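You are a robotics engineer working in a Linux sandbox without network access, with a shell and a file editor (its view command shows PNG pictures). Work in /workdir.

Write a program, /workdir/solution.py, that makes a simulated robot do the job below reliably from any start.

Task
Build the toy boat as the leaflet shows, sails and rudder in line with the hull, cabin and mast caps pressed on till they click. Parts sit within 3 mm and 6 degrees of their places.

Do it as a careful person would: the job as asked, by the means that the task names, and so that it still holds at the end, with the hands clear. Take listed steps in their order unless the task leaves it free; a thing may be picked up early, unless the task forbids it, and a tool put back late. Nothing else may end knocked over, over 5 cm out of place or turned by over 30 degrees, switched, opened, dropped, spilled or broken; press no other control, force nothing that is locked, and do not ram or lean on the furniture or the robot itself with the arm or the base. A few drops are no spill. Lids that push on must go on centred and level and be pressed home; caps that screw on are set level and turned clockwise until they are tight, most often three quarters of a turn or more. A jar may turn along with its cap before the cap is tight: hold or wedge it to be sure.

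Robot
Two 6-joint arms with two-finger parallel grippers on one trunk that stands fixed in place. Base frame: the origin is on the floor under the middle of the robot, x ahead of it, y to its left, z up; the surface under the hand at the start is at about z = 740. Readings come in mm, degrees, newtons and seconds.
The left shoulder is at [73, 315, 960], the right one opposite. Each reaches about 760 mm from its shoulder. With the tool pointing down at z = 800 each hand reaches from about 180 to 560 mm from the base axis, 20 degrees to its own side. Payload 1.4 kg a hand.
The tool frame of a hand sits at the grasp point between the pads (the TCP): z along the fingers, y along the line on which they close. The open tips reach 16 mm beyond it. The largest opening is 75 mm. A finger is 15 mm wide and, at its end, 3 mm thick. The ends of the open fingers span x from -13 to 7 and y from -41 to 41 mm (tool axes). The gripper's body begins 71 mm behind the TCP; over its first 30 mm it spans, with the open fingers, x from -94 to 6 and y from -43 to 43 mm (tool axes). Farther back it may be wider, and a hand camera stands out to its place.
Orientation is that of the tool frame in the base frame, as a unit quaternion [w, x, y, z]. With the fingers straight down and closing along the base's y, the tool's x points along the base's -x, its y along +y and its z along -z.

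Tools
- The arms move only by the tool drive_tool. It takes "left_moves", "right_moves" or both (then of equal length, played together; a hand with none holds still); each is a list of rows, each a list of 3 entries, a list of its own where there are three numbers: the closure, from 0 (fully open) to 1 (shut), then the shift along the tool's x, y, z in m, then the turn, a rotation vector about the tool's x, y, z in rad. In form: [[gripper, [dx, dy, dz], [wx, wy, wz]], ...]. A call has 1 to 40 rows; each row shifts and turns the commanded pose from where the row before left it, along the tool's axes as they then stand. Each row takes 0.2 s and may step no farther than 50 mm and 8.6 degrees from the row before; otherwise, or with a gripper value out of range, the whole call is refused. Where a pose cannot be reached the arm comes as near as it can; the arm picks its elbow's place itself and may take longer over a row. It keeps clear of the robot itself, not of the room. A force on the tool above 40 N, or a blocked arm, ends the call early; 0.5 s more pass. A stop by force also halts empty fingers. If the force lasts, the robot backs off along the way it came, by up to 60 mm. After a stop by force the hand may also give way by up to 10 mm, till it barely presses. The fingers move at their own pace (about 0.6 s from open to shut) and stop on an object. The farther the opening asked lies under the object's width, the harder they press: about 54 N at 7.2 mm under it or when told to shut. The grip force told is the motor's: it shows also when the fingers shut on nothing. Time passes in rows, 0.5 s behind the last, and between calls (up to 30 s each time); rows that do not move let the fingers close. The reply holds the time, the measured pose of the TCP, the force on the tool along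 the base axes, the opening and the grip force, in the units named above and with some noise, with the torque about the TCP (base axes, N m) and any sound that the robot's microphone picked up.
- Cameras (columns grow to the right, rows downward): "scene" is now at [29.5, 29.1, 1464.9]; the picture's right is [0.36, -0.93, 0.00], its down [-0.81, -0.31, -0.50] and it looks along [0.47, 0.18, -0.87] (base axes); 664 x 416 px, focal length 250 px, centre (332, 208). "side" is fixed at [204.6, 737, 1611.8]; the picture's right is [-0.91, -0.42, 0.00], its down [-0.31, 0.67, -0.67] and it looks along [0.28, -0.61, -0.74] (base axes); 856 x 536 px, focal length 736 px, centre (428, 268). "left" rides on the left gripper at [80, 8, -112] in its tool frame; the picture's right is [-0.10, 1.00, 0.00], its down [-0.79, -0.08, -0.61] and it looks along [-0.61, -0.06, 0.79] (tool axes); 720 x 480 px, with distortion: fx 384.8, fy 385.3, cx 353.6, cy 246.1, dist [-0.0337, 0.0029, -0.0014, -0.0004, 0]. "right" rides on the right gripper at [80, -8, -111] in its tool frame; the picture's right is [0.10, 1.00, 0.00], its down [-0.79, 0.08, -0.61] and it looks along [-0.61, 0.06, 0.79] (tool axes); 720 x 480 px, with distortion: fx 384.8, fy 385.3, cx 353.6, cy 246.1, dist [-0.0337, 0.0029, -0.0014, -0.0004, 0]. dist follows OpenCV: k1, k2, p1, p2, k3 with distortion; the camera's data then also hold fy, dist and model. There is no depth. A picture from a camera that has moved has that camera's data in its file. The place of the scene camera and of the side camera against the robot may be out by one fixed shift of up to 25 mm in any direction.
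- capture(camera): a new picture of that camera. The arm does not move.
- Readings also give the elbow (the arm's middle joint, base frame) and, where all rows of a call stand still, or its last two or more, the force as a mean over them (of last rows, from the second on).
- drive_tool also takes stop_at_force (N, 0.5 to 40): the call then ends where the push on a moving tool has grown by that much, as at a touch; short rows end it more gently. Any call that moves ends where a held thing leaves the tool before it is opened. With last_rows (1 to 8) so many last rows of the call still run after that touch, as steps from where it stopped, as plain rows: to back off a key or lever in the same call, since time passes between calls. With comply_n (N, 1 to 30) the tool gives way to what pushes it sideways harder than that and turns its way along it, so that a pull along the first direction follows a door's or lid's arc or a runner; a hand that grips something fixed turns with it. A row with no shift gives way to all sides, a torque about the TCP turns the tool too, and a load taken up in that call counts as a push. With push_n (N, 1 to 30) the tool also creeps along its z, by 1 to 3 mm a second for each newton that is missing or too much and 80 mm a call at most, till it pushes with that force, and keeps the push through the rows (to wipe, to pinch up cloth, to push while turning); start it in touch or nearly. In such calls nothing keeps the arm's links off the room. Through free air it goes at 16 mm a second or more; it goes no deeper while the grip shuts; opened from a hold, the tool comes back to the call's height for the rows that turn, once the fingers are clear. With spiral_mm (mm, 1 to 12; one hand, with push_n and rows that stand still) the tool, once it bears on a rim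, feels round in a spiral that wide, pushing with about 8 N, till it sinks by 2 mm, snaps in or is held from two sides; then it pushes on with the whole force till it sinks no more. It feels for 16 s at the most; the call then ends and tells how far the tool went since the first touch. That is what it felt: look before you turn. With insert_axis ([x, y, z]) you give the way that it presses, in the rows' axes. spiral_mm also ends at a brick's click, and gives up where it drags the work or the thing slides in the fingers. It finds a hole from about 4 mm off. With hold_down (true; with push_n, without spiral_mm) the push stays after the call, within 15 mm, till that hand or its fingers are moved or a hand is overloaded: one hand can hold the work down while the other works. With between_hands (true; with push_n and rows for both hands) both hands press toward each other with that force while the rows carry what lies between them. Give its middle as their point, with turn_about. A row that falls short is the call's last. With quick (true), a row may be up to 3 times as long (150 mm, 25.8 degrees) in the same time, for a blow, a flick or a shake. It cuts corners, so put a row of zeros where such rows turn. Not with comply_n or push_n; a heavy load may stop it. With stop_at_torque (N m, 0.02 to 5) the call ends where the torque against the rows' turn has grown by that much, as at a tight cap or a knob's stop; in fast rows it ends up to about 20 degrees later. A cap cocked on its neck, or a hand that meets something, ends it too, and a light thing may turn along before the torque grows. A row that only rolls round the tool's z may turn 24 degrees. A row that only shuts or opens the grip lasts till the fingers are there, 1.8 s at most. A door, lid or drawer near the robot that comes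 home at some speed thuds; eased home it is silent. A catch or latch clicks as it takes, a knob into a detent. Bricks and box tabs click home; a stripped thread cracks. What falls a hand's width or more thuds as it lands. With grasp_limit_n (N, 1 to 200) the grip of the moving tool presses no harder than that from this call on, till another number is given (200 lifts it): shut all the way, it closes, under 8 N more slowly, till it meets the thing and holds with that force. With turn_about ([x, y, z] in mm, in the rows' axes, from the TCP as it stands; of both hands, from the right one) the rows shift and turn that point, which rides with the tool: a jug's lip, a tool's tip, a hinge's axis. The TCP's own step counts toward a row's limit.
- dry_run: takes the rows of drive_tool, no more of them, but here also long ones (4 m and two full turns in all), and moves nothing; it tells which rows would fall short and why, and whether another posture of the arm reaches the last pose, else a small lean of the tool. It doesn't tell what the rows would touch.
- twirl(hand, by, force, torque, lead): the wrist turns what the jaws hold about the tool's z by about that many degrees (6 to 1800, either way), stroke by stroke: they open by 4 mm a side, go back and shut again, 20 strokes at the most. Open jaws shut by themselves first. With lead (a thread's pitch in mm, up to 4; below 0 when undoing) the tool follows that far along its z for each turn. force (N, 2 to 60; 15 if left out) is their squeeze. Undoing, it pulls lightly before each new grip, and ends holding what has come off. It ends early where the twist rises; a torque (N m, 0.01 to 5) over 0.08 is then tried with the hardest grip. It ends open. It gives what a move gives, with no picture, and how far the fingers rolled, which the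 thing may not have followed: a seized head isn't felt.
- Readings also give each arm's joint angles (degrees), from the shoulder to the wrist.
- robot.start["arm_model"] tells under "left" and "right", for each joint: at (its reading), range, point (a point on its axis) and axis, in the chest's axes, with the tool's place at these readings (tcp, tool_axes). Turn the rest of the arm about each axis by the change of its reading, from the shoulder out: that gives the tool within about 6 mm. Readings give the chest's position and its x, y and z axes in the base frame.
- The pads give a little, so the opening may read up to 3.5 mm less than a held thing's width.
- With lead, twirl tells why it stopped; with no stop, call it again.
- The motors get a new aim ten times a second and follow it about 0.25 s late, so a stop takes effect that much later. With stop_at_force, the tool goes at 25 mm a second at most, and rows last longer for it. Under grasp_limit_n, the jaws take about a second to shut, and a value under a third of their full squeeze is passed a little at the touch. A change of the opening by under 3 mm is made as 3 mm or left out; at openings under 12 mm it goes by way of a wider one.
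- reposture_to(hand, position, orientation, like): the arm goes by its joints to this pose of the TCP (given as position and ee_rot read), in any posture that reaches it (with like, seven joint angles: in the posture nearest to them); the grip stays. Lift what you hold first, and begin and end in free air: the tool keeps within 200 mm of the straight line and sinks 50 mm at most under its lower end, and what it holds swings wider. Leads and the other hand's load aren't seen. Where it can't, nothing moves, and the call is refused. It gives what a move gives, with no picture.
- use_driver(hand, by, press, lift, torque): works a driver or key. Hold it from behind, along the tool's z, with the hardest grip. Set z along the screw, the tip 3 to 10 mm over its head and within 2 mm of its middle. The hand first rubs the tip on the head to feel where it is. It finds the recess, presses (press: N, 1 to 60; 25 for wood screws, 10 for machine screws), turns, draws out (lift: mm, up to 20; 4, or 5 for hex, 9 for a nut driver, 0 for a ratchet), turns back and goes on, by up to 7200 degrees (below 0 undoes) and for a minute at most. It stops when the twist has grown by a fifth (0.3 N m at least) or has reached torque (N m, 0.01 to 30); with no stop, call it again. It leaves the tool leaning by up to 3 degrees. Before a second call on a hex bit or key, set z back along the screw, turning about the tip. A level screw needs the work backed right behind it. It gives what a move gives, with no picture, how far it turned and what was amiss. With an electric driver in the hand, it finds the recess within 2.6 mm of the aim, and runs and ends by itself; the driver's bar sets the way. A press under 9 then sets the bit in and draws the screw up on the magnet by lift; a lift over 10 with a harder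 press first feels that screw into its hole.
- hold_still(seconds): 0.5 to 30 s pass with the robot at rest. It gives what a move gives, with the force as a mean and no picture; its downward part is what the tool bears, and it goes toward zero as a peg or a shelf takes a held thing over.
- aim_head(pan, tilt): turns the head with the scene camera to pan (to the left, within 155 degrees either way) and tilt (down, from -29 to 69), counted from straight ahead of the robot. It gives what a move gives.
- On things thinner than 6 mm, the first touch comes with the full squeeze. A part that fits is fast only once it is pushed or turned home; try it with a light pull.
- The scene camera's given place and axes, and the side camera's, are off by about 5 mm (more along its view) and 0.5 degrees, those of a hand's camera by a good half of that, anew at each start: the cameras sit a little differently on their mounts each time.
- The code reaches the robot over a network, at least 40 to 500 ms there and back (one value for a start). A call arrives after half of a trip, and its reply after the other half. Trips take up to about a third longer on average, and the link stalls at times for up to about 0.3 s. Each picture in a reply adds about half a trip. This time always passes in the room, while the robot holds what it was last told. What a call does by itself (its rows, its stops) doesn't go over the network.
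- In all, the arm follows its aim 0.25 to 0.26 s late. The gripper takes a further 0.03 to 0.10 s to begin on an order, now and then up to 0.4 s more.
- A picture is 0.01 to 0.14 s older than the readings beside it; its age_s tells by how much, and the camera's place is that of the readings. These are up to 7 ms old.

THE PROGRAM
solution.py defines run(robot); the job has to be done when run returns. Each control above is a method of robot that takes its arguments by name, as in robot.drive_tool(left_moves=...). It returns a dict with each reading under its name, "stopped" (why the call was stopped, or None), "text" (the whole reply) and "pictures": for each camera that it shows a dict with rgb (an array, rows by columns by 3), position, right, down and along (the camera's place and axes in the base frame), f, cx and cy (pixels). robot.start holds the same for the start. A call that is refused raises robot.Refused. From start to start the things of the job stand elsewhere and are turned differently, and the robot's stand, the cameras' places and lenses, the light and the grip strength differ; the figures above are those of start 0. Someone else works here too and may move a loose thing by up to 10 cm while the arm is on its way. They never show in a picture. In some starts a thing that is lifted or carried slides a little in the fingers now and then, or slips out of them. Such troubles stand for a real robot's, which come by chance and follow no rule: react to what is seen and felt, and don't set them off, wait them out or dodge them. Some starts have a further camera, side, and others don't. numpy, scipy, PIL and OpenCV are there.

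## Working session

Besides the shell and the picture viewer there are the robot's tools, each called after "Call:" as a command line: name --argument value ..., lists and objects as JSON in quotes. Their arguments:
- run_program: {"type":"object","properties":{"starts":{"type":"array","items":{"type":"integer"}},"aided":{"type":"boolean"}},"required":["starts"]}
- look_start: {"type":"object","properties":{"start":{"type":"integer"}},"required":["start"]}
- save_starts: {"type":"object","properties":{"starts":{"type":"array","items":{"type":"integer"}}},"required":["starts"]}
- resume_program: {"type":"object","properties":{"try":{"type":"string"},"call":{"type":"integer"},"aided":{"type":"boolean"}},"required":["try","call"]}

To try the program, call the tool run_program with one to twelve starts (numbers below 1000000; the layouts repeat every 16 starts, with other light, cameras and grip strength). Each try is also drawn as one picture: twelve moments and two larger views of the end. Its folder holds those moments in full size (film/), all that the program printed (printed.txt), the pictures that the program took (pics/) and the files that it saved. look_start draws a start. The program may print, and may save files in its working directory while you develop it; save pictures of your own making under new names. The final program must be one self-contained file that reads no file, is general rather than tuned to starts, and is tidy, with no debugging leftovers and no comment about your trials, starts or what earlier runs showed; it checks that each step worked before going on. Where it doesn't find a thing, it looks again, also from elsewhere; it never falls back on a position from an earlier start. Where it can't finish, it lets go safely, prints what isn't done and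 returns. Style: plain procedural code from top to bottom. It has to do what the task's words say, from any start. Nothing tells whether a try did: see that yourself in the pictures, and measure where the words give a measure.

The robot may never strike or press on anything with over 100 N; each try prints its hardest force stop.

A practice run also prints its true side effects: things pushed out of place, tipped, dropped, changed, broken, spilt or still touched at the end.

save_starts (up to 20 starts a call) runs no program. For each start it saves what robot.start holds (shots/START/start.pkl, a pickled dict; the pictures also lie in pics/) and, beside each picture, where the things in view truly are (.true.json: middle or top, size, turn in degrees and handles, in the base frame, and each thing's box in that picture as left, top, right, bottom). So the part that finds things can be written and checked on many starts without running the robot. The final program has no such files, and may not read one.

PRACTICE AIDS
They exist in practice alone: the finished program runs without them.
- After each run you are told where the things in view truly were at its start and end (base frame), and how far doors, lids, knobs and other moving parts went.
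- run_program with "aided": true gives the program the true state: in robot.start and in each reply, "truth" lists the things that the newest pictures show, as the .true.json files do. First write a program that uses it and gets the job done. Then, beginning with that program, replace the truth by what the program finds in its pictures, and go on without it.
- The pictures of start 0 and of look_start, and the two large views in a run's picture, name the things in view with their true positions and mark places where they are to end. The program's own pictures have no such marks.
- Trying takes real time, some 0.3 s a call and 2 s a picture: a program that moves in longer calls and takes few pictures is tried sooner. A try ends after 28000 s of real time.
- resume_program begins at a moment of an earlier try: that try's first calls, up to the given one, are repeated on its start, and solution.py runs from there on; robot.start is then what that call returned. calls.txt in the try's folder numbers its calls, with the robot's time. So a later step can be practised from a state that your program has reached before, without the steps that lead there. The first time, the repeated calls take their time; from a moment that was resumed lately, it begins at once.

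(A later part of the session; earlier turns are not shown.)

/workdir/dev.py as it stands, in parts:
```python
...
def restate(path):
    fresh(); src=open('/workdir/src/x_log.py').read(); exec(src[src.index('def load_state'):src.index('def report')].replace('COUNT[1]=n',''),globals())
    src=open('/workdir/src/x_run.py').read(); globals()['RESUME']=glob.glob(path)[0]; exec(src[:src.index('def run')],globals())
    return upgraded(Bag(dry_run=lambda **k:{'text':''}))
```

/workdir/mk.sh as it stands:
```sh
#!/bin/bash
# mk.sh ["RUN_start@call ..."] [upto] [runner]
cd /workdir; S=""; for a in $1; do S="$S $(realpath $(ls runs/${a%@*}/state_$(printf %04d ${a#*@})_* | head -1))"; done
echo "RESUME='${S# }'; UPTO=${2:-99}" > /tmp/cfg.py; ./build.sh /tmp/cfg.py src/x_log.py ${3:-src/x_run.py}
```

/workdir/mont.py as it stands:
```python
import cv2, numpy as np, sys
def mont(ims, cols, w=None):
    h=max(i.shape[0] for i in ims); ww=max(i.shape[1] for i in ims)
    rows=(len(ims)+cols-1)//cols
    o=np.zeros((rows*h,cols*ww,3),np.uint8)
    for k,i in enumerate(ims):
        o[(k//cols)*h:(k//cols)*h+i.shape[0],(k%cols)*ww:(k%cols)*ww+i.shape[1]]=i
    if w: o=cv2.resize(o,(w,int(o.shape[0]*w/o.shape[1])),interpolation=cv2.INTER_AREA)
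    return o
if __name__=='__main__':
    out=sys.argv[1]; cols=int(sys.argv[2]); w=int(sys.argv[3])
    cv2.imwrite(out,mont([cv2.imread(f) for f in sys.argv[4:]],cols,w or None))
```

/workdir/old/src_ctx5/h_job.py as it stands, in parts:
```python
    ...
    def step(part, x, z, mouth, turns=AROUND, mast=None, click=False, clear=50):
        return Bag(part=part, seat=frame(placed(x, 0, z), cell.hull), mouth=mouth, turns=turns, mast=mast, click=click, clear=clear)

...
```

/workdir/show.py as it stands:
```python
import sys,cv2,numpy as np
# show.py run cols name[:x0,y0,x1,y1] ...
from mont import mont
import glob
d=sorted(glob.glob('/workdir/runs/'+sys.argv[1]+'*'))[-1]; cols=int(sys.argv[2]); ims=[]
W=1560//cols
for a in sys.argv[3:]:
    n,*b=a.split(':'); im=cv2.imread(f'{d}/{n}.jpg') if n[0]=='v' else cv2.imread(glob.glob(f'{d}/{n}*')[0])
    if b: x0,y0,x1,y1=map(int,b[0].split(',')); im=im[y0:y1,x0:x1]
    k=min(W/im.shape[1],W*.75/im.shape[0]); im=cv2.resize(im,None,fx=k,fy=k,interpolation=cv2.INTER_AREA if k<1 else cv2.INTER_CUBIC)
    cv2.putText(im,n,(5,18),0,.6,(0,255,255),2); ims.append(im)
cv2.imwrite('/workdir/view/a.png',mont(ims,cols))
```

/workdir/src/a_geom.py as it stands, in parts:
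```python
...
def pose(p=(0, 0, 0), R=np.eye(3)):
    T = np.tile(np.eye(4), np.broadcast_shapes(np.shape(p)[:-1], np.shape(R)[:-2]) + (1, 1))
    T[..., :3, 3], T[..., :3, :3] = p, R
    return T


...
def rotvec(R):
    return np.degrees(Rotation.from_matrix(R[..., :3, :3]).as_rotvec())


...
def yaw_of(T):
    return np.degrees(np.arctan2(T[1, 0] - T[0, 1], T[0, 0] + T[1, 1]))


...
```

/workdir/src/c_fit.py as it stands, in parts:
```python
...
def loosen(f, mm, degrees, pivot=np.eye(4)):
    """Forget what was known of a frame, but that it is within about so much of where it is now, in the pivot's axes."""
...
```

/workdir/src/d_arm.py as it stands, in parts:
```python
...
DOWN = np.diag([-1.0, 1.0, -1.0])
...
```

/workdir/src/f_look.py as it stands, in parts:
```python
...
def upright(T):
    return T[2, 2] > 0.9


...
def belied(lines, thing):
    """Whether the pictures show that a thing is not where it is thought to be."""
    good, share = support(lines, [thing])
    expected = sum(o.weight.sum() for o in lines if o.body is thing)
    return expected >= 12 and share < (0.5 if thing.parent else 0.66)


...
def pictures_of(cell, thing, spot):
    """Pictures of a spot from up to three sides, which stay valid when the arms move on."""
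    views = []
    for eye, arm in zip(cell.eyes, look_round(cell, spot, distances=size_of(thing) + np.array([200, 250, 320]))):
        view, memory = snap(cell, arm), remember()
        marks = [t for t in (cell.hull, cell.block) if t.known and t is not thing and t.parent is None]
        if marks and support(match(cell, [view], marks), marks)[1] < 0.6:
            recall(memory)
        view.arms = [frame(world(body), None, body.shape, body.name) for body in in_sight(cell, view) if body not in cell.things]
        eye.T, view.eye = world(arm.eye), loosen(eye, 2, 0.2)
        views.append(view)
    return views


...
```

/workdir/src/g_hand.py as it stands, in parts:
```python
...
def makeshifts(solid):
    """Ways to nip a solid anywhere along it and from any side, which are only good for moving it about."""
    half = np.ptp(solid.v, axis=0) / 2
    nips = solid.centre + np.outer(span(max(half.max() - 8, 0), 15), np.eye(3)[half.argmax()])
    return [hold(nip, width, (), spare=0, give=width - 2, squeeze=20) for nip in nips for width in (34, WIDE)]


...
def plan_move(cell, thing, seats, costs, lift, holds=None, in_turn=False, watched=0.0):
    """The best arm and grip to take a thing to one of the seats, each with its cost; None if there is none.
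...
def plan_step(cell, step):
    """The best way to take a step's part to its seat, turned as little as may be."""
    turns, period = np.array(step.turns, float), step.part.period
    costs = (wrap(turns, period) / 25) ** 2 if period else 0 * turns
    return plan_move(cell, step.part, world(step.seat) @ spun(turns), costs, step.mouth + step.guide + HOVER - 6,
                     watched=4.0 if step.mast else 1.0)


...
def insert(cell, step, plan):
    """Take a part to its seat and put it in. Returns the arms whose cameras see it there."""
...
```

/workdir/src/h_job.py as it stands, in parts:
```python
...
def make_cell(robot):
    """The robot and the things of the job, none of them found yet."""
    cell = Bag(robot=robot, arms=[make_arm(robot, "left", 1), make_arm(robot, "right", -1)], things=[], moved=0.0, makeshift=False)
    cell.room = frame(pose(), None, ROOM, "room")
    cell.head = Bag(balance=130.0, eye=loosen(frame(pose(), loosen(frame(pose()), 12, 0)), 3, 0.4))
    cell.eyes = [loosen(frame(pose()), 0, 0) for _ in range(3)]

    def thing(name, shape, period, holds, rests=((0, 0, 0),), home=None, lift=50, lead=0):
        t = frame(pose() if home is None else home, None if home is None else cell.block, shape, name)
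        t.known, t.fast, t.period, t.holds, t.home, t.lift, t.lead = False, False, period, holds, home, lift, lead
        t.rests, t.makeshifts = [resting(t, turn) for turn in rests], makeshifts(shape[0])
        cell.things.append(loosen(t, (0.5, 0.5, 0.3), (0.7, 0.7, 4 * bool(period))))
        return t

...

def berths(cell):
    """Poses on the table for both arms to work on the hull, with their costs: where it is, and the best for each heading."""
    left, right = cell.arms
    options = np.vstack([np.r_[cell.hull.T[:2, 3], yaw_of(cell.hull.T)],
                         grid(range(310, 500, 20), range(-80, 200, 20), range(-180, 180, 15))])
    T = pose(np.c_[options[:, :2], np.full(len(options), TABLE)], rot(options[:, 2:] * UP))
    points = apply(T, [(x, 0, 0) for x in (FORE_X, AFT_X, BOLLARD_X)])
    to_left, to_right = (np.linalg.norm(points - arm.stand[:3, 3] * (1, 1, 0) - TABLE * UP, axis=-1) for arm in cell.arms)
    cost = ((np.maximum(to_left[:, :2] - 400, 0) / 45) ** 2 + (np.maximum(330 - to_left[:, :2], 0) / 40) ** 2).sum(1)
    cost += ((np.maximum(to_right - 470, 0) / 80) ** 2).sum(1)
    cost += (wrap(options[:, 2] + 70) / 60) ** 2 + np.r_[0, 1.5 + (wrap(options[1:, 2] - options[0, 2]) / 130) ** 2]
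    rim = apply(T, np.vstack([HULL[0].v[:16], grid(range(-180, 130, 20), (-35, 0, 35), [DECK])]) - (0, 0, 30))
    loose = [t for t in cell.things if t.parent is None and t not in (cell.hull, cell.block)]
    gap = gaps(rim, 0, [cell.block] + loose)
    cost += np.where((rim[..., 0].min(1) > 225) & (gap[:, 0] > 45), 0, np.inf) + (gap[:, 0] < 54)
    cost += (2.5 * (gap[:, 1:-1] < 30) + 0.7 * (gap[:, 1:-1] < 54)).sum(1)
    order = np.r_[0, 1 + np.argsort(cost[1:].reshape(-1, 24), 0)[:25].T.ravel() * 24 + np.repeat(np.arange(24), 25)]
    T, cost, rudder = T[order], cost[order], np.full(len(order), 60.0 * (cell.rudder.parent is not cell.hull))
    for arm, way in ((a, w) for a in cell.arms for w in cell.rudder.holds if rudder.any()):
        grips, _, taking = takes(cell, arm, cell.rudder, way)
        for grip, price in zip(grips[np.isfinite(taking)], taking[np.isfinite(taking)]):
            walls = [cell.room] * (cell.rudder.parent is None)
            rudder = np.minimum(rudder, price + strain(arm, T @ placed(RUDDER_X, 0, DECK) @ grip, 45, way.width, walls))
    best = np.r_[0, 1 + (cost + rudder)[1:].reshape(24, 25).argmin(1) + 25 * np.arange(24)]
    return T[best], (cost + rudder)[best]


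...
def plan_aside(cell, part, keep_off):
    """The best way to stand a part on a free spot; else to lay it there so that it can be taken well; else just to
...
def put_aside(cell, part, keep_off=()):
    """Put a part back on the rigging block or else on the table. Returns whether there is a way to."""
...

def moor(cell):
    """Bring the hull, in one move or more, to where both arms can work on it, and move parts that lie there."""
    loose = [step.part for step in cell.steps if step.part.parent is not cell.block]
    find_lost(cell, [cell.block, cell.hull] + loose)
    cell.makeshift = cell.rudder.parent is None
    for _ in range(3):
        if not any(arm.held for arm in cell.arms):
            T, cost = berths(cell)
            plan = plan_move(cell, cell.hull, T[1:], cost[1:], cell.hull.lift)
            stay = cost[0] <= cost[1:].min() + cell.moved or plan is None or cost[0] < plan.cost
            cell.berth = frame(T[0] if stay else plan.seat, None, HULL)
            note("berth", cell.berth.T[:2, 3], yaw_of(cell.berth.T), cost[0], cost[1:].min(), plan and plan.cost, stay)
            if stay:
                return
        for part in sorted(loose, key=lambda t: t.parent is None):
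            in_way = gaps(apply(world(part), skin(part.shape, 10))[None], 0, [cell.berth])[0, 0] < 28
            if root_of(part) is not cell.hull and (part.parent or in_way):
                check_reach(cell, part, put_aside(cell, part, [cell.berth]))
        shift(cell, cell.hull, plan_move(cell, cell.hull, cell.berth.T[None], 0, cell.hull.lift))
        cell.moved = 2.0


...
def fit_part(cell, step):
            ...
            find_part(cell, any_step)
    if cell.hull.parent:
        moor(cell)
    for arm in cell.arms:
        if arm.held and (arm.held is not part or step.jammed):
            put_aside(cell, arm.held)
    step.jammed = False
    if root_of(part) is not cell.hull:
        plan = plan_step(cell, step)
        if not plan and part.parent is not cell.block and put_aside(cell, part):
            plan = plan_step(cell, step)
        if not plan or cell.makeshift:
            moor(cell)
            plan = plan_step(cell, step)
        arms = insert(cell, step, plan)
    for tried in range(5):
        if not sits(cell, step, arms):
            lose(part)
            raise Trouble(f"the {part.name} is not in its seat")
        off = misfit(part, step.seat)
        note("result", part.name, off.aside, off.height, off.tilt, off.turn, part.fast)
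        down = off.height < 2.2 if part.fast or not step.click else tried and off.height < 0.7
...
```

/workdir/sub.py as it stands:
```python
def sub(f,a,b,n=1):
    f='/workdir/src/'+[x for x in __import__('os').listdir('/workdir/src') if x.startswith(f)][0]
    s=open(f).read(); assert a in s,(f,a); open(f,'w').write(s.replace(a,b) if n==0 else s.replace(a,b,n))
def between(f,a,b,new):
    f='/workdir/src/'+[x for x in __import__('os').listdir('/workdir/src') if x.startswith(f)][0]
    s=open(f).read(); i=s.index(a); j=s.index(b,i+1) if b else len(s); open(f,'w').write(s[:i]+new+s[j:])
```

View /workdir/view/a.png

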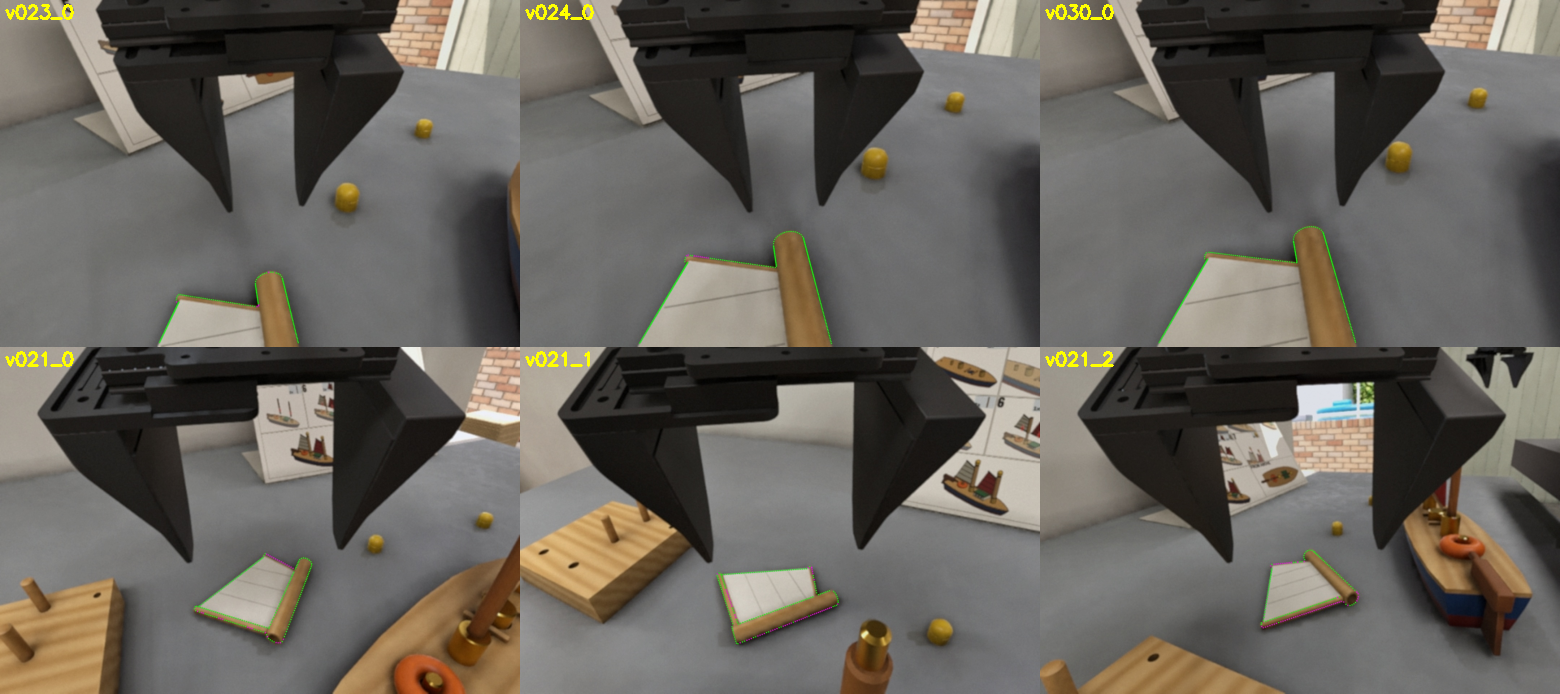

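```bash
cd /workdir && for r in 043 045 046; do echo == $r; grep -v "seek \|^\[[0-9 ]*\]    \| off \|pressed" runs/${r}_*/log.txt | awk '/attitude/{n++; if(n>1)next} !/attitude|look v/{n=0} /look v/{if(n>0)next} {print}' | cut -c1-170 | head -24; done; python show.py 046 3 v001_0 v002_0 v003_0; cp view/a.png view/b.png; python show.py 045 3 v001_0 v002_0 v003_0; cp view/a.png view/c.png; python show.py 043 3 v001_0 v002_0 v003_0; python -c "
import cv2,numpy as np
cv2.imwrite('view/a.png',np.vstack([cv2.imread('view/%s.png'%n) for n in 'acb']))"
```

```text
== 043
[958 154]   truth mast [333. -37. 855.] -128.0 2
[958 154]   truth mast cap [333. -35. 930.] -162.0 2
[975 178] look v001 hull 254/0.90 ballast 13/0.87 life_ring 61/0.97 mast_cap 29/1.00 mast 4/1.00 mast 125/0.95 red_sail 95/0.87 rudder 73/0.64
[979 183] look v002 hull 250/0.92 ballast 18/0.55 mast_cap 42/0.98 red_sail 64/0.39
[983 187] look v003 hull 346/0.89 ballast 21/0.88 life_ring 81/0.94 red_sail 115/0.93 rudder 63/0.55
[983 188] look v004 mast_cap 24/0.92 || mast_cap 18/1.00 || mast_cap 30/0.94
[983 189] berth [312.6  32.5] -75.9 3.8 5.0 8.7 True
[983 189] TROUBLE the mast cap is out of reach
[983 189] == state trouble
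[999 209] look v005 hull 213/0.94 ballast 14/1.00 life_ring 49/1.00 mast_cap 26/0.76 mast 0/0.00 mast 91/0.86 red_sail 52/0.81
[1003 212] look v006 hull 230/0.89 ballast 19/0.73 life_ring 41/0.98 mast_cap 124/0.94 mast 98/0.93 red_sail 53/0.58 rigging_block 5/0.71
[1007 216] look v007 hull 272/0.80 ballast 20/0.74 life_ring 82/0.85 mast_cap 5/0.83 mast 5/1.00 mast 10/0.83 red_sail 124/0.81 rudder 12/0.55
[1007 217] look v008 mast_cap 12/0.92 || mast_cap 8/0.42 || mast_cap 20/0.51
[1007 217] look v009 mast_cap 10/0.83 || mast_cap 17/1.00 || mast_cap 10/0.23
[1007 221] look v010 mast_cap 10/1.00 || mast_cap 13/0.68 || mast_cap 21/0.68
[1007 221] attitude [369.1  15.4 749. ] 68.2 88.7 2.28
[1007 225] berth [312.6  32.7] -75.9 3.8 5.0 8.7 True
[1007 225] TROUBLE the mast cap is out of reach
[1007 225] == state trouble
[1023 246] look v020 hull 210/0.95 ballast 14/0.93 life_ring 45/1.00 mast_cap 26/0.76 mast 1/1.00 mast 85/0.82 red_sail 49/0.75
[1027 250] look v021 hull 221/0.90 ballast 18/0.69 life_ring 40/0.93 mast_cap 99/0.98 mast 75/0.96 red_sail 32/0.34 rigging_block 14/1.00
[1031 254] look v022 hull 275/0.82 ballast 21/0.72 life_ring 74/0.77 mast_cap 3/1.00 mast 1/1.00 mast 6/1.00 red_sail 122/0.85 rudder 13/0.50
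[1031 255] look v023 mast_cap 10/0.91 || mast_cap 18/1.00 || mast_cap 8/0.19
[1031 256] look v024 mast_cap 9/1.00 || mast_cap 18/1.00 || mast_cap 26/0.70
== 045
[396 46]   truth mast [290. -32. 855.] -135.0 0
[396 46]   truth mast cap [591. -42. 750.] -24.0 0
[411 68] look v001 hull 209/0.89 cabin 60/0.96 life_ring 60/0.95 mast 45/0.41 rudder 36/0.34 rigging_block 179/0.98
[415 72] look v002 hull 57/0.85 mast 1/0.10 rudder 22/0.27 rigging_block 144/0.98
[419 76] look v003 hull 98/0.84 cabin 32/0.93 life_ring 21/1.00 mast 5/1.00 mast 1/1.00 rudder 11/0.17 rigging_block 192/0.94
[419 81] look v004 white_sail 52/0.53 || white_sail 68/0.47 || white_sail 35/0.47
[419 81] attitude [509.9 197.4 774.5] 93.0 -29.9 0.00
[428 102] at grip white sail [ 0.5  0.1 -0.  -0.2 -0.   0.1]
[429 104] gripped 0.0 34
[431 105] TROUBLE the fingers missed the white sail
[431 105] == state trouble
[449 129] look v016 hull 315/0.91 cabin 147/0.98 life_ring 60/0.95 mast 62/1.00 mast 58/0.53 rudder 40/0.36 rigging_block 117/0.97
[453 131] look v017 hull 243/0.95 cabin 103/1.00 life_ring 59/1.00 mast 76/1.00 mast 94/0.99 rudder 23/0.32 rigging_block 177/0.98
[457 135] look v018 hull 93/0.81 cabin 4/0.36 life_ring 29/0.85 mast 40/0.85 rudder 13/0.15
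[457 141] look v019 white_sail 60/0.64 || white_sail 66/0.67 || white_sail 48/0.34
[457 141] attitude [507.9 200.4 774.1] 89.5 -33.5 0.00
[560 300] at grip white sail [-1.   0.  -0.8 -0.2 -0.3 -0.3]
[561 305] gripped 0.0 75.0
[563 306] TROUBLE the fingers missed the white sail
[563 306] == state trouble
[579 324] look v057 hull 318/0.93 cabin 141/0.97 life_ring 63/1.00 mast 63/1.00 mast 99/0.98 rudder 43/0.40 rigging_block 120/0.95
[583 327] look v058 hull 246/0.95 cabin 109/0.99 life_ring 59/1.00 mast 80/1.00 mast 91/1.00 rudder 24/0.34 rigging_block 179/0.98
[587 330] look v059 hull 100/0.81 cabin 6/0.55 life_ring 30/0.86 mast 61/1.00 rudder 13/0.15
[587 336] look v060 white_sail 57/0.66 || white_sail 68/0.70 || white_sail 48/0.32
== 046
[599 518]   truth mast [291. -32. 855.] -136.0 0
[599 518]   truth mast cap [ 654. -364.  750.] -161.0 0
[614 539] look v001 hull 253/0.92 cabin 99/0.95 life_ring 68/1.00 mast 112/0.97 mast 63/0.98 rudder 67/0.72 rigging_block 80/0.91
[618 542] look v002 hull 303/0.95 cabin 139/1.00 life_ring 59/1.00 mast 116/0.94 mast 101/0.94 rudder 55/0.73 rigging_block 147/0.95 white_sail 127/1.00
[622 546] look v003 hull 171/0.85 cabin 41/0.82 life_ring 50/1.00 mast 1/1.00 mast 11/1.00 rudder 45/0.43 rigging_block 24/1.00
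[622 552] look v004 red_sail 45/0.98 || red_sail 90/0.78 || red_sail 117/0.97
[622 552] attitude [346.1 259.  758.8] 106.5 -76.0 4.69
[630 579] TROUBLE the red sail is not where it was
[630 579] == state trouble
[649 608] look v017 hull 223/0.91 cabin 115/0.97 life_ring 53/1.00 mast 123/0.97 rudder 71/0.78 rigging_block 91/0.96 white_sail 66/0.93
[653 611] look v018 hull 127/0.93 life_ring 70/0.97 mast 88/1.00 rudder 72/0.82 rigging_block 102/0.94 white_sail 108/0.99
[657 615] look v019 hull 85/0.90 life_ring 30/0.97 mast 51/0.96 rudder 28/0.41 rigging_block 196/0.99 white_sail 132/0.90
[657 621] look v020 red_sail 168/0.98 || red_sail 95/0.99 || red_sail 196/0.97
[657 621] attitude [346.2 263.1 763. ] 105.4 -80.0 6.14
[664 645] TROUBLE the red sail is not where it was
[664 645] == state trouble
[683 672] look v033 hull 225/0.92 cabin 120/0.98 life_ring 53/1.00 mast 122/0.96 rudder 75/0.82 rigging_block 93/0.97 white_sail 65/0.92
[687 675] look v034 hull 137/0.95 life_ring 74/0.99 mast 87/1.00 rudder 70/0.80 rigging_block 100/0.93 white_sail 107/0.99
[691 679] look v035 hull 86/0.92 life_ring 31/1.00 mast 49/0.96 rudder 29/0.42 rigging_block 194/0.98 white_sail 134/0.89
[691 684] look v036 red_sail 170/0.99 || red_sail 97/0.99 || red_sail 193/0.96
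[691 684] attitude [346.3 262.7 763.1] 105.3 -80.0 6.13
[698 705] TROUBLE the red sail is not where it was
[698 705] == state trouble
[717 735] look v049 hull 224/0.91 cabin 120/0.98 life_ring 53/1.00 mast 118/0.93 rudder 70/0.77 rigging_block 93/0.98 white_sail 65/0.92
```

View /workdir/view/a.png

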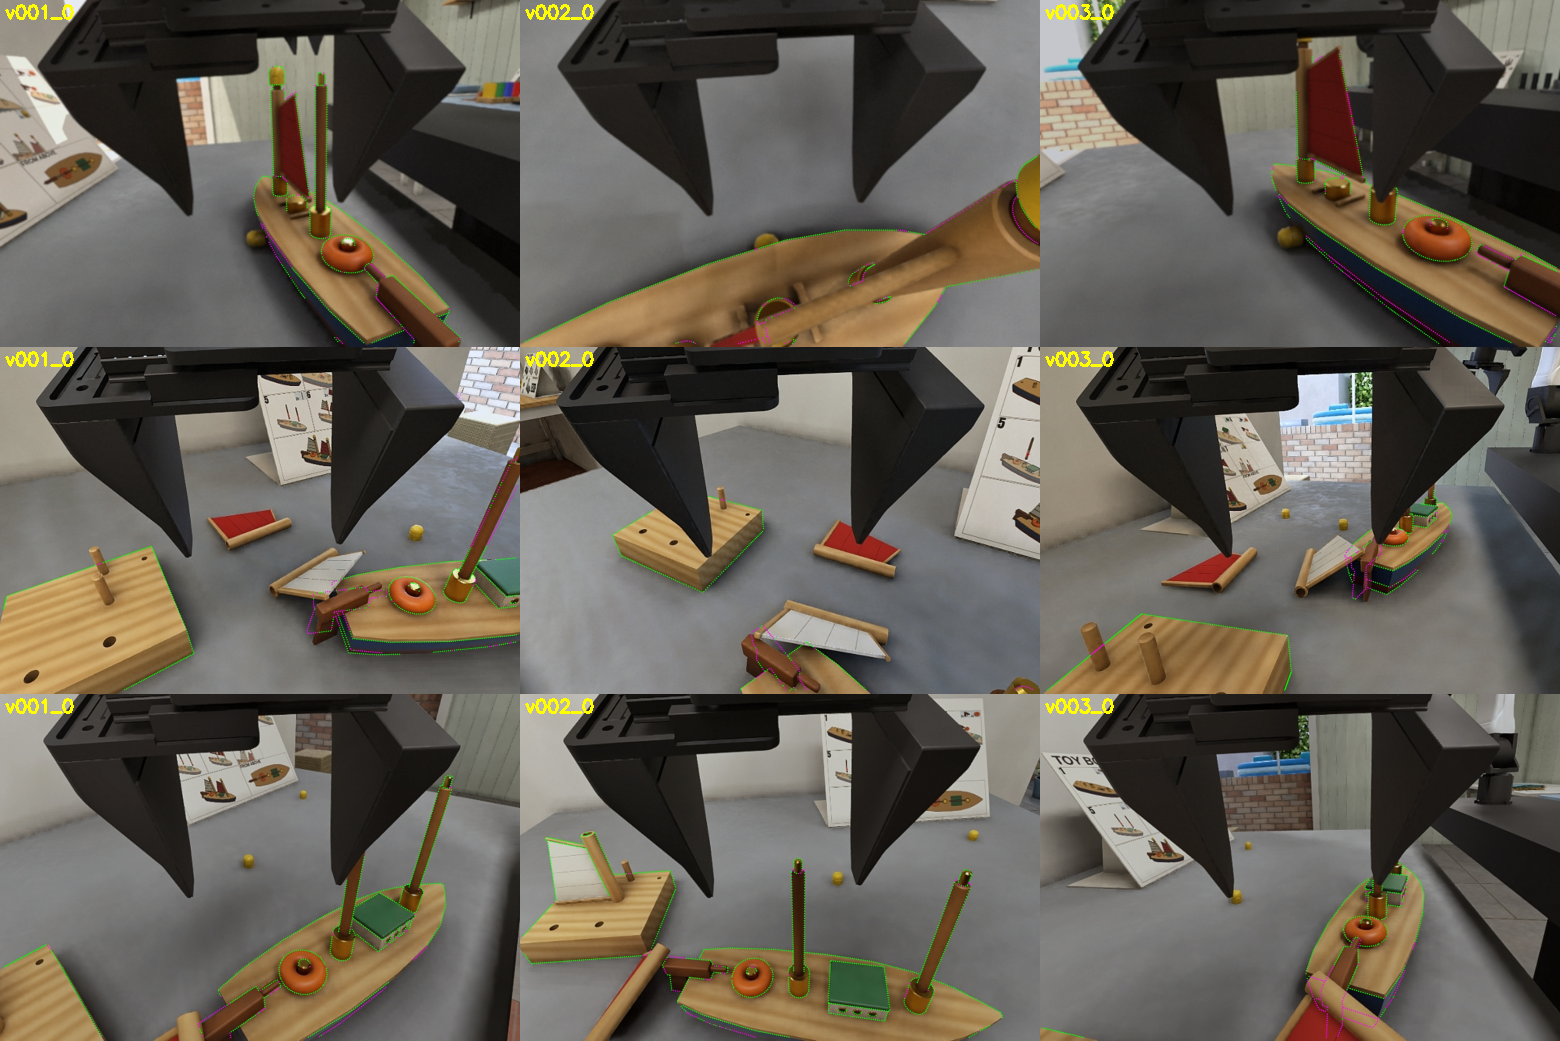

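```bash
cd /workdir && grep -n "" runs/046_*/log.txt | sed -n '28,36p' | cut -c1-170; grep "^\[66[0-4] " runs/046_*/log.txt | cut -c1-150; python show.py 046 3 v014_0 v015_0 v016_0 v030_0 v031_0 v032_0
```

```text
28:[627 576] look v014 red_sail 161/0.78
29:[630 578] look v015 red_sail 160/0.54
30:[630 578] look v016 red_sail 172/0.58
31:[630 579] TROUBLE the red sail is not where it was
32:[630 579] == state trouble
33:[643 601] seek red sail 0.30 3 0.75 [414.3 278.1 748.1] -102
34:[643 601] seek red sail 0.30 27 0.57 [389.8 305.1 748.6] 82
35:[649 608] look v017 hull 223/0.91 cabin 115/0.97 life_ring 53/1.00 mast 123/0.97 rudder 71/0.78 rigging_block 91/0.96 white_sail 66/0.93
36:[653 611] look v018 hull 127/0.93 life_ring 70/0.97 mast 88/1.00 rudder 72/0.82 rigging_block 102/0.94 white_sail 108/0.99
[662 643] look v030 red_sail 168/0.79
[664 644] look v031 red_sail 173/0.60
[664 644] look v032 red_sail 172/0.61
[664 645] TROUBLE the red sail is not where it was
[664 645] == state trouble
```

View /workdir/view/a.png

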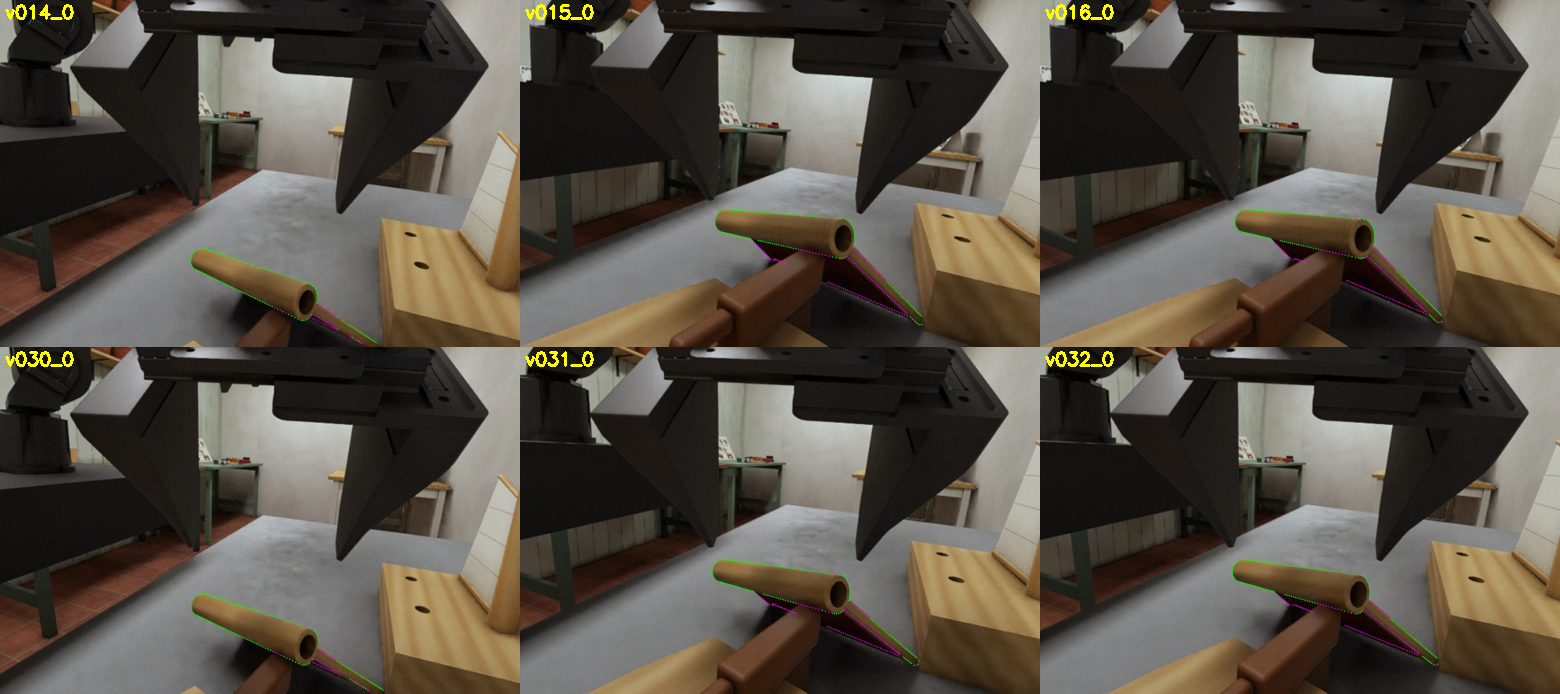

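```bash
cd /workdir && cat > /tmp/e.py <<'E'
import sys; sys.path.insert(0,'/workdir')
from sub import *
sub('g_','''nips = solid.centre + np.outer(''','''nips = solid.v.min(0) + half + np.outer(''')
sub('f_','''share < (0.5 if thing.parent else 0.66)''','''share < (0.5 if thing.parent or not upright(thing.T) else 0.66)''')
sub('f_','''loosen(eye, 2, 0.2)''','''loosen(eye, 3, 0.4)''')
sub('h_','''def berths(cell):
    """Poses on the table for both arms to work on the hull, with their costs: where it is, and the best for each heading."""
    left, right = cell.arms
''','''def berths(cell, shunned):
    """Poses on the table for both arms to work on the hull, with their costs: where it is, and the best for each heading.

    They have to be well clear of the shunned parts.
    """
''')
sub('h_','''    cost += (2.5 * (gap[:, 1:-1] < 30) + 0.7 * (gap[:, 1:-1] < 54)).sum(1)
''','''    cost += (2.5 * (gap[:, 1:-1] < 30) + np.where(gap[:, 1:-1] < 54, [np.inf if t in shunned else 0.7 for t in loose], 0)).sum(1)
''')
sub('h_','def moor(cell):','def moor(cell, shunned=()):')
sub('h_','berths(cell)\n            plan','berths(cell, shunned)\n            plan')
sub('h_','''        plan = plan_step(cell, step)
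        if not plan and part.parent is not cell.block and put_aside(cell, part):
            plan = plan_step(cell, step)
        if not plan or cell.makeshift:
            moor(cell)
''','''        plan, cornered = plan_step(cell, step), False
        if not plan and part.parent is not cell.block:
            cornered = not put_aside(cell, part)
            plan = plan_step(cell, step)
        if not plan or cell.makeshift:
            moor(cell, [part] * cornered)
''')
E
python /tmp/e.py; sed -i 's/cell\.makeshift\b/cell.interim/; s/moved=0.0, makeshift=False/moved=0.0, interim=False/' src/h_job.py; cat > t_mk.py <<'E'
from dev import *
cell=restate(sys.argv[1]); step=next(s for s in cell.steps if not s.part.fast); part=step.part; part.known=True
T,cost=berths(cell,[part]); print(cost); plan=plan_move(cell,cell.hull,T[1:],cost[1:],50); print(plan and (plan.arm.name,plan.cost,plan.seat[:3,3],yaw_of(plan.seat),rotvec(plan.grip@pose(R=DOWN))))
if plan:
    cell.hull.T=plan.seat; p=plan_step(cell,step); print(p and p.cost); p=plan_aside(cell,part,()); print(p and p.cost)
E
export OPENBLAS_NUM_THREADS=1; python t_mk.py 'runs/043*/state_0983*'
```

```text
[  inf 10.63  9.9  19.9  20.84 20.64 18.48 18.31 15.05 13.   10.34  7.32  8.4   8.9  10.56 14.47 23.77 24.42 22.26 21.88 19.93 17.24 14.   11.79 11.48]
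('left', np.float64(11.045636023025335), array([410., 120., 740.]), np.float64(-29.999999999999996), array([-15.69, -58.57, -27.18]))
7.046750596829037
9.147898767707035
```

```bash
cd /workdir && ./mk.sh "035_start300@820 035_start300@957 035_start307@84 035_start301@347 035_start301@395 035_start302@125 035_start305@598 035_start306@305" 1; cat > sl.sh <<'E'
#!/bin/bash
# short log
grep -v "seek \|^\[[0-9 ]*\]    \| off \|pressed\|look v\|attitude\|== state trouble" /workdir/runs/$1*/log.txt | cut -c1-160 | sed -n "${2:-1},${3:-60}p"
E
chmod +x sl.sh
```

```text
(no output)
```

Call:
resume_program --try "035_start300" --call 957 --aided true

```text
start 300: the program ran to its end; ended at 1466 s after 108 calls; force stops 1, the hardest at 40 N; side effects: none; picture: runs/047_start300/film.png
truly, at the start (base frame, mm): boat hull middle [554.0, 78.0, 773.0], turned 92.0 degrees; ballast weight middle [410.0, -69.0, 756.0], turned 2.0 degrees; life ring middle [400.0, 87.0, 747.0], turned -67.0 degrees; rudder middle [478.0, 321.0, 769.0], turned 72.0 degrees; mast middle [420.0, 464.0, 827.0], turned -108.0 degrees; white sail middle [461.0, 427.0, 831.0], turned -108.0 degrees; mast middle [402.0, 407.0, 827.0], turned -108.0 degrees; red sail middle [508.0, 412.0, 831.0], turned -108.0 degrees; boat cabin middle [614.0, -275.0, 751.0], turned 131.0 degrees; mast cap middle [449.0, -169.0, 750.0], turned -116.0 degrees; mast cap middle [467.0, 10.0, 750.0], turned 167.0 degrees; rigging block middle [451.0, 406.0, 777.0], turned -108.0 degrees
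truly, at the end (base frame, mm): boat hull middle [396.0, 143.0, 773.0], turned -45.0 degrees; ballast weight middle [410.0, 129.0, 779.0], turned 33.0 degrees; life ring middle [338.0, 201.0, 788.0], turned -103.0 degrees; rudder middle [294.0, 246.0, 771.0], turned -42.0 degrees; mast middle [371.0, 168.0, 855.0], turned -165.0 degrees; white sail middle [533.0, 422.0, 766.0], turned -104.0 degrees; mast middle [446.0, 91.0, 855.0], turned -97.0 degrees; red sail middle [416.0, 119.0, 858.0], turned -42.0 degrees; boat cabin middle [296.0, 493.0, 751.0], turned -90.0 degrees; mast cap middle [371.0, 168.0, 930.0], turned -42.0 degrees; mast cap middle [443.0, 93.0, 930.0], turned -131.0 degrees; rigging block middle [424.0, 397.0, 777.0], turned -90.0 degrees
state /workdir/runs/035_start300/state_0957_trouble.pkl 0.5
TROUBLE 1005 the hull is not where it was
DONE 10 1065
```

Call:
resume_program --try "035_start305" --call 598 --aided true

```text
start 305: the program ran to its end; ended at 1429 s after 397 calls; force stops 0; side effects: none; picture: runs/048_start305/film.png
truly, at the start (base frame, mm): boat hull middle [453.0, 102.0, 773.0], turned -12.0 degrees; ballast weight middle [683.0, -97.0, 756.0], turned 103.0 degrees; life ring middle [528.0, -118.0, 747.0], turned 29.0 degrees; rudder middle [544.0, 262.0, 769.0], turned 89.0 degrees; mast middle [447.0, 382.0, 827.0], turned -91.0 degrees; white sail middle [496.0, 359.0, 831.0], turned -91.0 degrees; mast middle [445.0, 322.0, 827.0], turned -91.0 degrees; red sail middle [546.0, 357.0, 831.0], turned -91.0 degrees; boat cabin middle [640.0, -33.0, 751.0], turned -69.0 degrees; mast cap middle [540.0, -27.0, 750.0], turned 151.0 degrees; mast cap middle [654.0, -364.0, 750.0],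 turned -161.0 degrees; rigging block middle [493.0, 336.0, 777.0], turned -91.0 degrees
truly, at the end (base frame, mm): boat hull middle [312.0, 40.0, 773.0], turned -106.0 degrees; life ring middle [335.0, 119.0, 788.0], turned 27.0 degrees; rudder middle [353.0, 179.0, 771.0], turned -123.0 degrees; mast middle [322.0, 74.0, 855.0], turned -72.0 degrees; white sail middle [496.0, 359.0, 831.0], turned -91.0 degrees; mast middle [292.0, -30.0, 855.0], turned -141.0 degrees; red sail middle [304.0, 11.0, 859.0], turned -106.0 degrees; boat cabin middle [306.0, 21.0, 791.0], turned 74.0 degrees; mast cap middle [540.0, -27.0, 750.0], turned 151.0 degrees; mast cap middle [654.0, -364.0, 750.0], turned -161.0 degrees; rigging block middle [493.0, 336.0, 777.0], turned -91.0 degrees
state /workdir/runs/035_start305/state_0598_trouble.pkl 0.3
TROUBLE 714 the fingers missed the red sail
TROUBLE 751 the fingers missed the red sail
TROUBLE 778 the fingers missed the red sail
TROUBLE 805 the fingers missed the red sail
TROUBLE 832 the fingers missed the red sail
TROUBLE 859 the fingers missed the red sail
TROUBLE 898 the red sail is not where it was
DONE 9 995
```

Call:
resume_program --try "035_start301" --call 395 --aided true

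```text
start 301: the program ran to its end; ended at 932 s after 240 calls; force stops 0; side effects: none; picture: runs/049_start301/film.png
truly, at the start (base frame, mm): boat hull middle [475.0, 119.0, 773.0], turned 168.0 degrees; ballast weight middle [626.0, 240.0, 756.0], turned 0.0 degrees; life ring middle [599.0, -144.0, 747.0], turned -84.0 degrees; rudder middle [500.0, 359.0, 769.0], turned 101.0 degrees; mast middle [379.0, 455.0, 827.0], turned -79.0 degrees; white sail middle [433.0, 443.0, 831.0], turned -79.0 degrees; mast middle [391.0, 396.0, 827.0], turned -79.0 degrees; red sail middle [482.0, 453.0, 831.0], turned -79.0 degrees; boat cabin middle [499.0, -115.0, 751.0], turned 64.0 degrees; mast cap middle [443.0, -8.0, 750.0], turned 156.0 degrees; mast cap middle [591.0, -42.0, 750.0], turned -24.0 degrees; rigging block middle [435.0, 420.0, 777.0], turned -79.0 degrees
truly, at the end (base frame, mm): boat hull middle [368.0, -41.0, 773.0], turned -150.0 degrees; ballast weight middle [351.0, -52.0, 779.0], turned -134.0 degrees; life ring middle [439.0, 0.0, 788.0], turned -71.0 degrees; rudder middle [492.0, 33.0, 771.0], turned -132.0 degrees; mast middle [399.0, -24.0, 855.0], turned -164.0 degrees; white sail middle [387.0, 159.0, 746.0], turned 137.0 degrees; mast middle [304.0, -79.0, 855.0], turned -180.0 degrees; red sail middle [573.0, 215.0, 746.0], turned -169.0 degrees; boat cabin middle [351.0, -51.0, 791.0], turned 30.0 degrees; mast cap middle [390.0, -205.0, 750.0], turned 169.0 degrees; mast cap middle [591.0, -42.0, 750.0], turned -24.0 degrees; rigging block middle [435.0, 420.0, 777.0], turned -79.0 degrees
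state /workdir/runs/035_start301/state_0395_trouble.pkl 0.7
TROUBLE 466 the white sail is out of reach
TROUBLE 501 the white sail has been moved
TROUBLE 518 the white sail has been moved
TROUBLE 528 the fingers missed the white sail
TROUBLE 561 the white sail has been moved
TROUBLE 579 the white sail has been moved
TROUBLE 597 the white sail has been moved
TROUBLE 615 the white sail has been moved
TROUBLE 633 the white sail has been moved
FAILED sail the white sail has been moved
```

```bash
cd /workdir; ./sl.sh 047 1 30; echo; ./sl.sh 048 1 40; echo; ./sl.sh 049 1 40
```

```text
[958 908]   truth mast [333. -37. 855.] -128.0 2
[958 908]   truth mast cap [333. -35. 930.] -162.0 2
[983 943] berth [390. 140.] -45.0 inf 7.0 10.9 False
[991 950] at grip hull [-0.4  0.1  1.5  0.1  0.2  0.2]
[992 952] gripped 19.0 20
[993 956]   truth ballast weight [323.  27. 812.] 10.0 5
[993 956]   truth life ring [285. 119. 830.] -126.0 5
[993 956]   truth rudder [259. 178. 820.] -66.0 2
[993 956]   truth mast [305.  68. 893.] 172.0 8
[993 956]   truth mast [345. -29. 883.] -120.0 3
[993 956]   truth red sail [330.   9. 890.] -69.0 3
[993 956]   truth mast cap [345. -33. 959.] -154.0 3
[994 958]   truth ballast weight [329.  19. 822.] 10.0 3
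[994 958]   truth mast [309.  63. 902.] 171.0 6
[994 958]   truth mast [348. -35. 896.] -121.0 2
[994 958]   truth red sail [333.   4. 901.] -70.0 2
[994 958]   truth mast cap [346. -37. 971.] -155.0 2
[995 960] guess [6. 3. 0.] 0.12
[995 961] guess [-6.  0.  0.] 0.55
[995 961] guess [-3. 12.  4.] 0.22
[995 962] guess [  6. -12.   4.] 0.23
[995 962] guess [-12.  15.   0.] 0.20
[995 962] guess [ 3. -3. 12.] 0.00
[995 963] guess [-3. -9.  0.] 0.10
[995 963] in hand [-1.8  0.2  1.6] 62.4 0.1
[997 976]   truth ballast weight [407. 123. 825.] 36.0 3
[997 976]   truth life ring [331. 190. 833.] -100.0 3
[997 976]   truth rudder [283. 231. 817.] -40.0 5
[997 976]   truth mast [369. 164. 901.] -160.0 5
[997 976]   truth mast [448.  90. 902.] -94.0 3

[599 0]   truth mast [291. -32. 855.] -136.0 0
[599 0]   truth mast cap [ 654. -364.  750.] -161.0 0
[711 164] at grip red sail [-1.7 -0.3 -2.2  0.1 -0.1  0. ]
[712 168]   truth red sail [353. 271. 746.] -111.0 90
[712 168] gripped 0.0 75.0
[714 169] TROUBLE the fingers missed the red sail
[726 183]   says left hand would fall short: row 7, 9, 10, 11, 13, 14, 15, 16, 17, 19, 20, 21, 22, 24, 25, 26, 27, 28, 30, 31, 32, 33, 34, 36, 37, 38 (row 7: th
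[727 183]   says left hand would fall short: row 7, 9, 10, 11, 13, 14, 15, 16, 17, 19, 20, 21, 22, 24, 25, 26, 27, 28, 30, 31, 32, 33, 34, 36, 37, 38 (row 7: th
[728 184]   says left hand would fall short: row 7, 9, 10, 11, 13, 14, 15, 16, 17, 19, 20, 21, 22, 24, 25, 26, 27, 28, 30, 31, 32, 33, 34, 36, 37, 38 (row 7: th
[729 184]   says left hand would fall short: row 7, 9, 10, 11, 13, 14, 15, 16, 17, 19, 20, 21, 22, 24, 25, 26, 27, 28, 30, 31, 32, 33, 34, 36, 37, 38 (row 7: th
[731 185]   says left hand would fall short: row 7, 9, 10, 11, 13, 14, 15, 16, 17, 19, 20, 21, 22, 24, 25, 26, 27, 28, 30, 31, 32, 33, 34, 36, 37, 38 (row 7: th
[732 185]   says left hand would fall short: row 7, 9, 10, 11, 13, 14, 15, 16, 17, 19, 20, 21, 22, 24, 25, 26, 27, 28, 30, 31, 32, 33, 34, 36, 37, 38 (row 7: th
[733 185]   says left hand would fall short: row 7, 9, 10, 11, 13, 14, 15, 16, 17, 19, 20, 21, 22, 24, 25, 26, 27, 28, 30, 31, 32, 33, 34, 36, 37, 38 (row 7: th
[734 186]   says left hand would fall short: row 7, 9, 10, 11, 13, 14, 15, 16, 17, 19, 20, 21, 22, 24, 25, 26, 27, 28, 30, 31, 32, 33, 34, 36, 37, 38 (row 7: th
[748 205] at grip red sail [-1.1  0.1 -0.4 -0.2 -0.2  0.3]
[749 209]   truth red sail [344. 303. 746.] -125.0 90
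[749 209] gripped 0.0 75.0
[751 210] TROUBLE the fingers missed the red sail
[774 243] at grip red sail [ 0.1  0.5  0.7 -0.4 -0.3  0.1]
[775 246]   truth red sail [341. 338. 746.] -134.0 90
[775 246] gripped 0.0 75.0
[778 248] TROUBLE the fingers missed the red sail
[801 279] at grip red sail [ 0.1  0.2  0.5 -0.2  0.1 -0. ]
[802 282]   truth red sail [350. 373. 746.] -149.0 90
[802 282] gripped 0.0 75.0
[805 284] TROUBLE the fingers missed the red sail
[828 315] at grip red sail [ 0.1 -0.9  1.2 -0.1  0.3  0.1]
[829 319]   truth red sail [347. 400. 746.] -145.0 90
[829 319] gripped 0.0 75.0
[832 320] TROUBLE the fingers missed the red sail
[856 353] at grip red sail [-0.5  0.4  1.4 -0.4  0.1 -0. ]
[857 357]   truth red sail [343. 428. 746.] -138.0 90
[857 357] gripped 0.0 75.0
[859 358] TROUBLE the fingers missed the red sail
[882 395] at grip red sail [-1.3 -0.7 -2.   0.2 -0.1  0.1]
[883 399]   truth red sail [357. 441. 746.] -158.0 90
[883 399] gripped 15.6 75.0
[887 411] travel left 3 [ 51.4  68.5  34.9  58.1  80.3 -23.6] [-0.3  1.8 -2.9  1.6  0.2  0. ] None
[889 413] travel left 2 [ 51.4  68.5  34.9  58.1  80.3 -23.6] [ 0.   1.3 -2.6  1.6  0.1  0.1] None
[891 414] travel left 2 [ 51.4  68.5  34.9  58.1  80.3 -23.6] [ 0.  -1.5  3.1 -1.9 -0.1 -0.1] None

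[396 373]   truth mast [290. -32. 855.] -135.0 0
[396 373]   truth mast cap [591. -42. 750.] -24.0 0
[419 411] berth [370. -40.] -150.0 inf 1.8 18.7 False
[428 425] at grip mast cap [-1.5 -0.3 -1.  -0.  -0.3 -0.2]
[429 426] gripped 16.4 18
[432 429] in hand [0.7 0.  2.5] 19.6 0.3
[435 433] in hand [-0.1  0.1  4. ] 20.4 0.6
[438 436] down [ 395.1 -204.5  736.1] 0.2
[451 451] at grip hull [-0.6  0.7  0.1 -0.3 -0.2  0.2]
[452 453] gripped 19.1 20
[453 458]   truth ballast weight [303.  28. 814.] -82.0 3
[453 458]   truth life ring [316. 130. 826.] -19.0 3
[453 458]   truth rudder [322. 193. 812.] -79.0 3
[453 458]   truth mast [315.  79. 892.] -112.0 5
[453 458]   truth white sail [392. 172. 746.] 11.0 90
[453 458]   truth mast [300. -29. 889.] -126.0 5
[453 458]   truth boat cabin [303.  28. 827.] 82.0 3
[454 460]   truth ballast weight [311.  24. 824.] -82.0 1
[454 460]   truth life ring [325. 126. 834.] -19.0 1
[454 460]   truth rudder [331. 188. 819.] -79.0 3
[454 460]   truth mast [320.  76. 901.] -112.0 2
[454 460]   truth mast [304. -32. 900.] -126.0 2
[454 460]   truth boat cabin [311.  24. 836.] 82.0 1
[455 462] guess [6. 3. 0.] 0.27
[455 463] guess [-3.  6. -4.] 0.31
[455 463] guess [-6. 18. -4.] 0.45
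[455 463] guess [  9. -15.   0.] 0.10
[455 464] guess [ 0. -3. -4.] 0.52
[455 464] guess [  6.  18. -12.] 0.01
[455 464] guess [  3.   3. -12.] 0.11
[455 465] in hand [ 2.1  0.1 -3.4] 60.2 0.8
[457 483]   truth ballast weight [359. -54. 834.] -136.0 5
[457 483]   truth life ring [448.  -5. 850.] -73.0 5
[457 483]   truth rudder [504.  26. 839.] -134.0 3
[457 483]   truth mast [399. -27. 914.] -166.0 7
[457 483]   truth mast [301. -78. 905.] 178.0 8
[457 483]   truth boat cabin [358. -53. 846.] 28.0 5
[457 483] travel left 3 [  28.    54.8   65.    72.5   30.1 -104. ] [ 0.7 -0.4 -3.4  2.2  2.5 -2.8] None
[459 486]   truth ballast weight [349. -54. 825.] -135.0 2
[459 486]   truth life ring [438.  -3. 836.] -72.0 2
```

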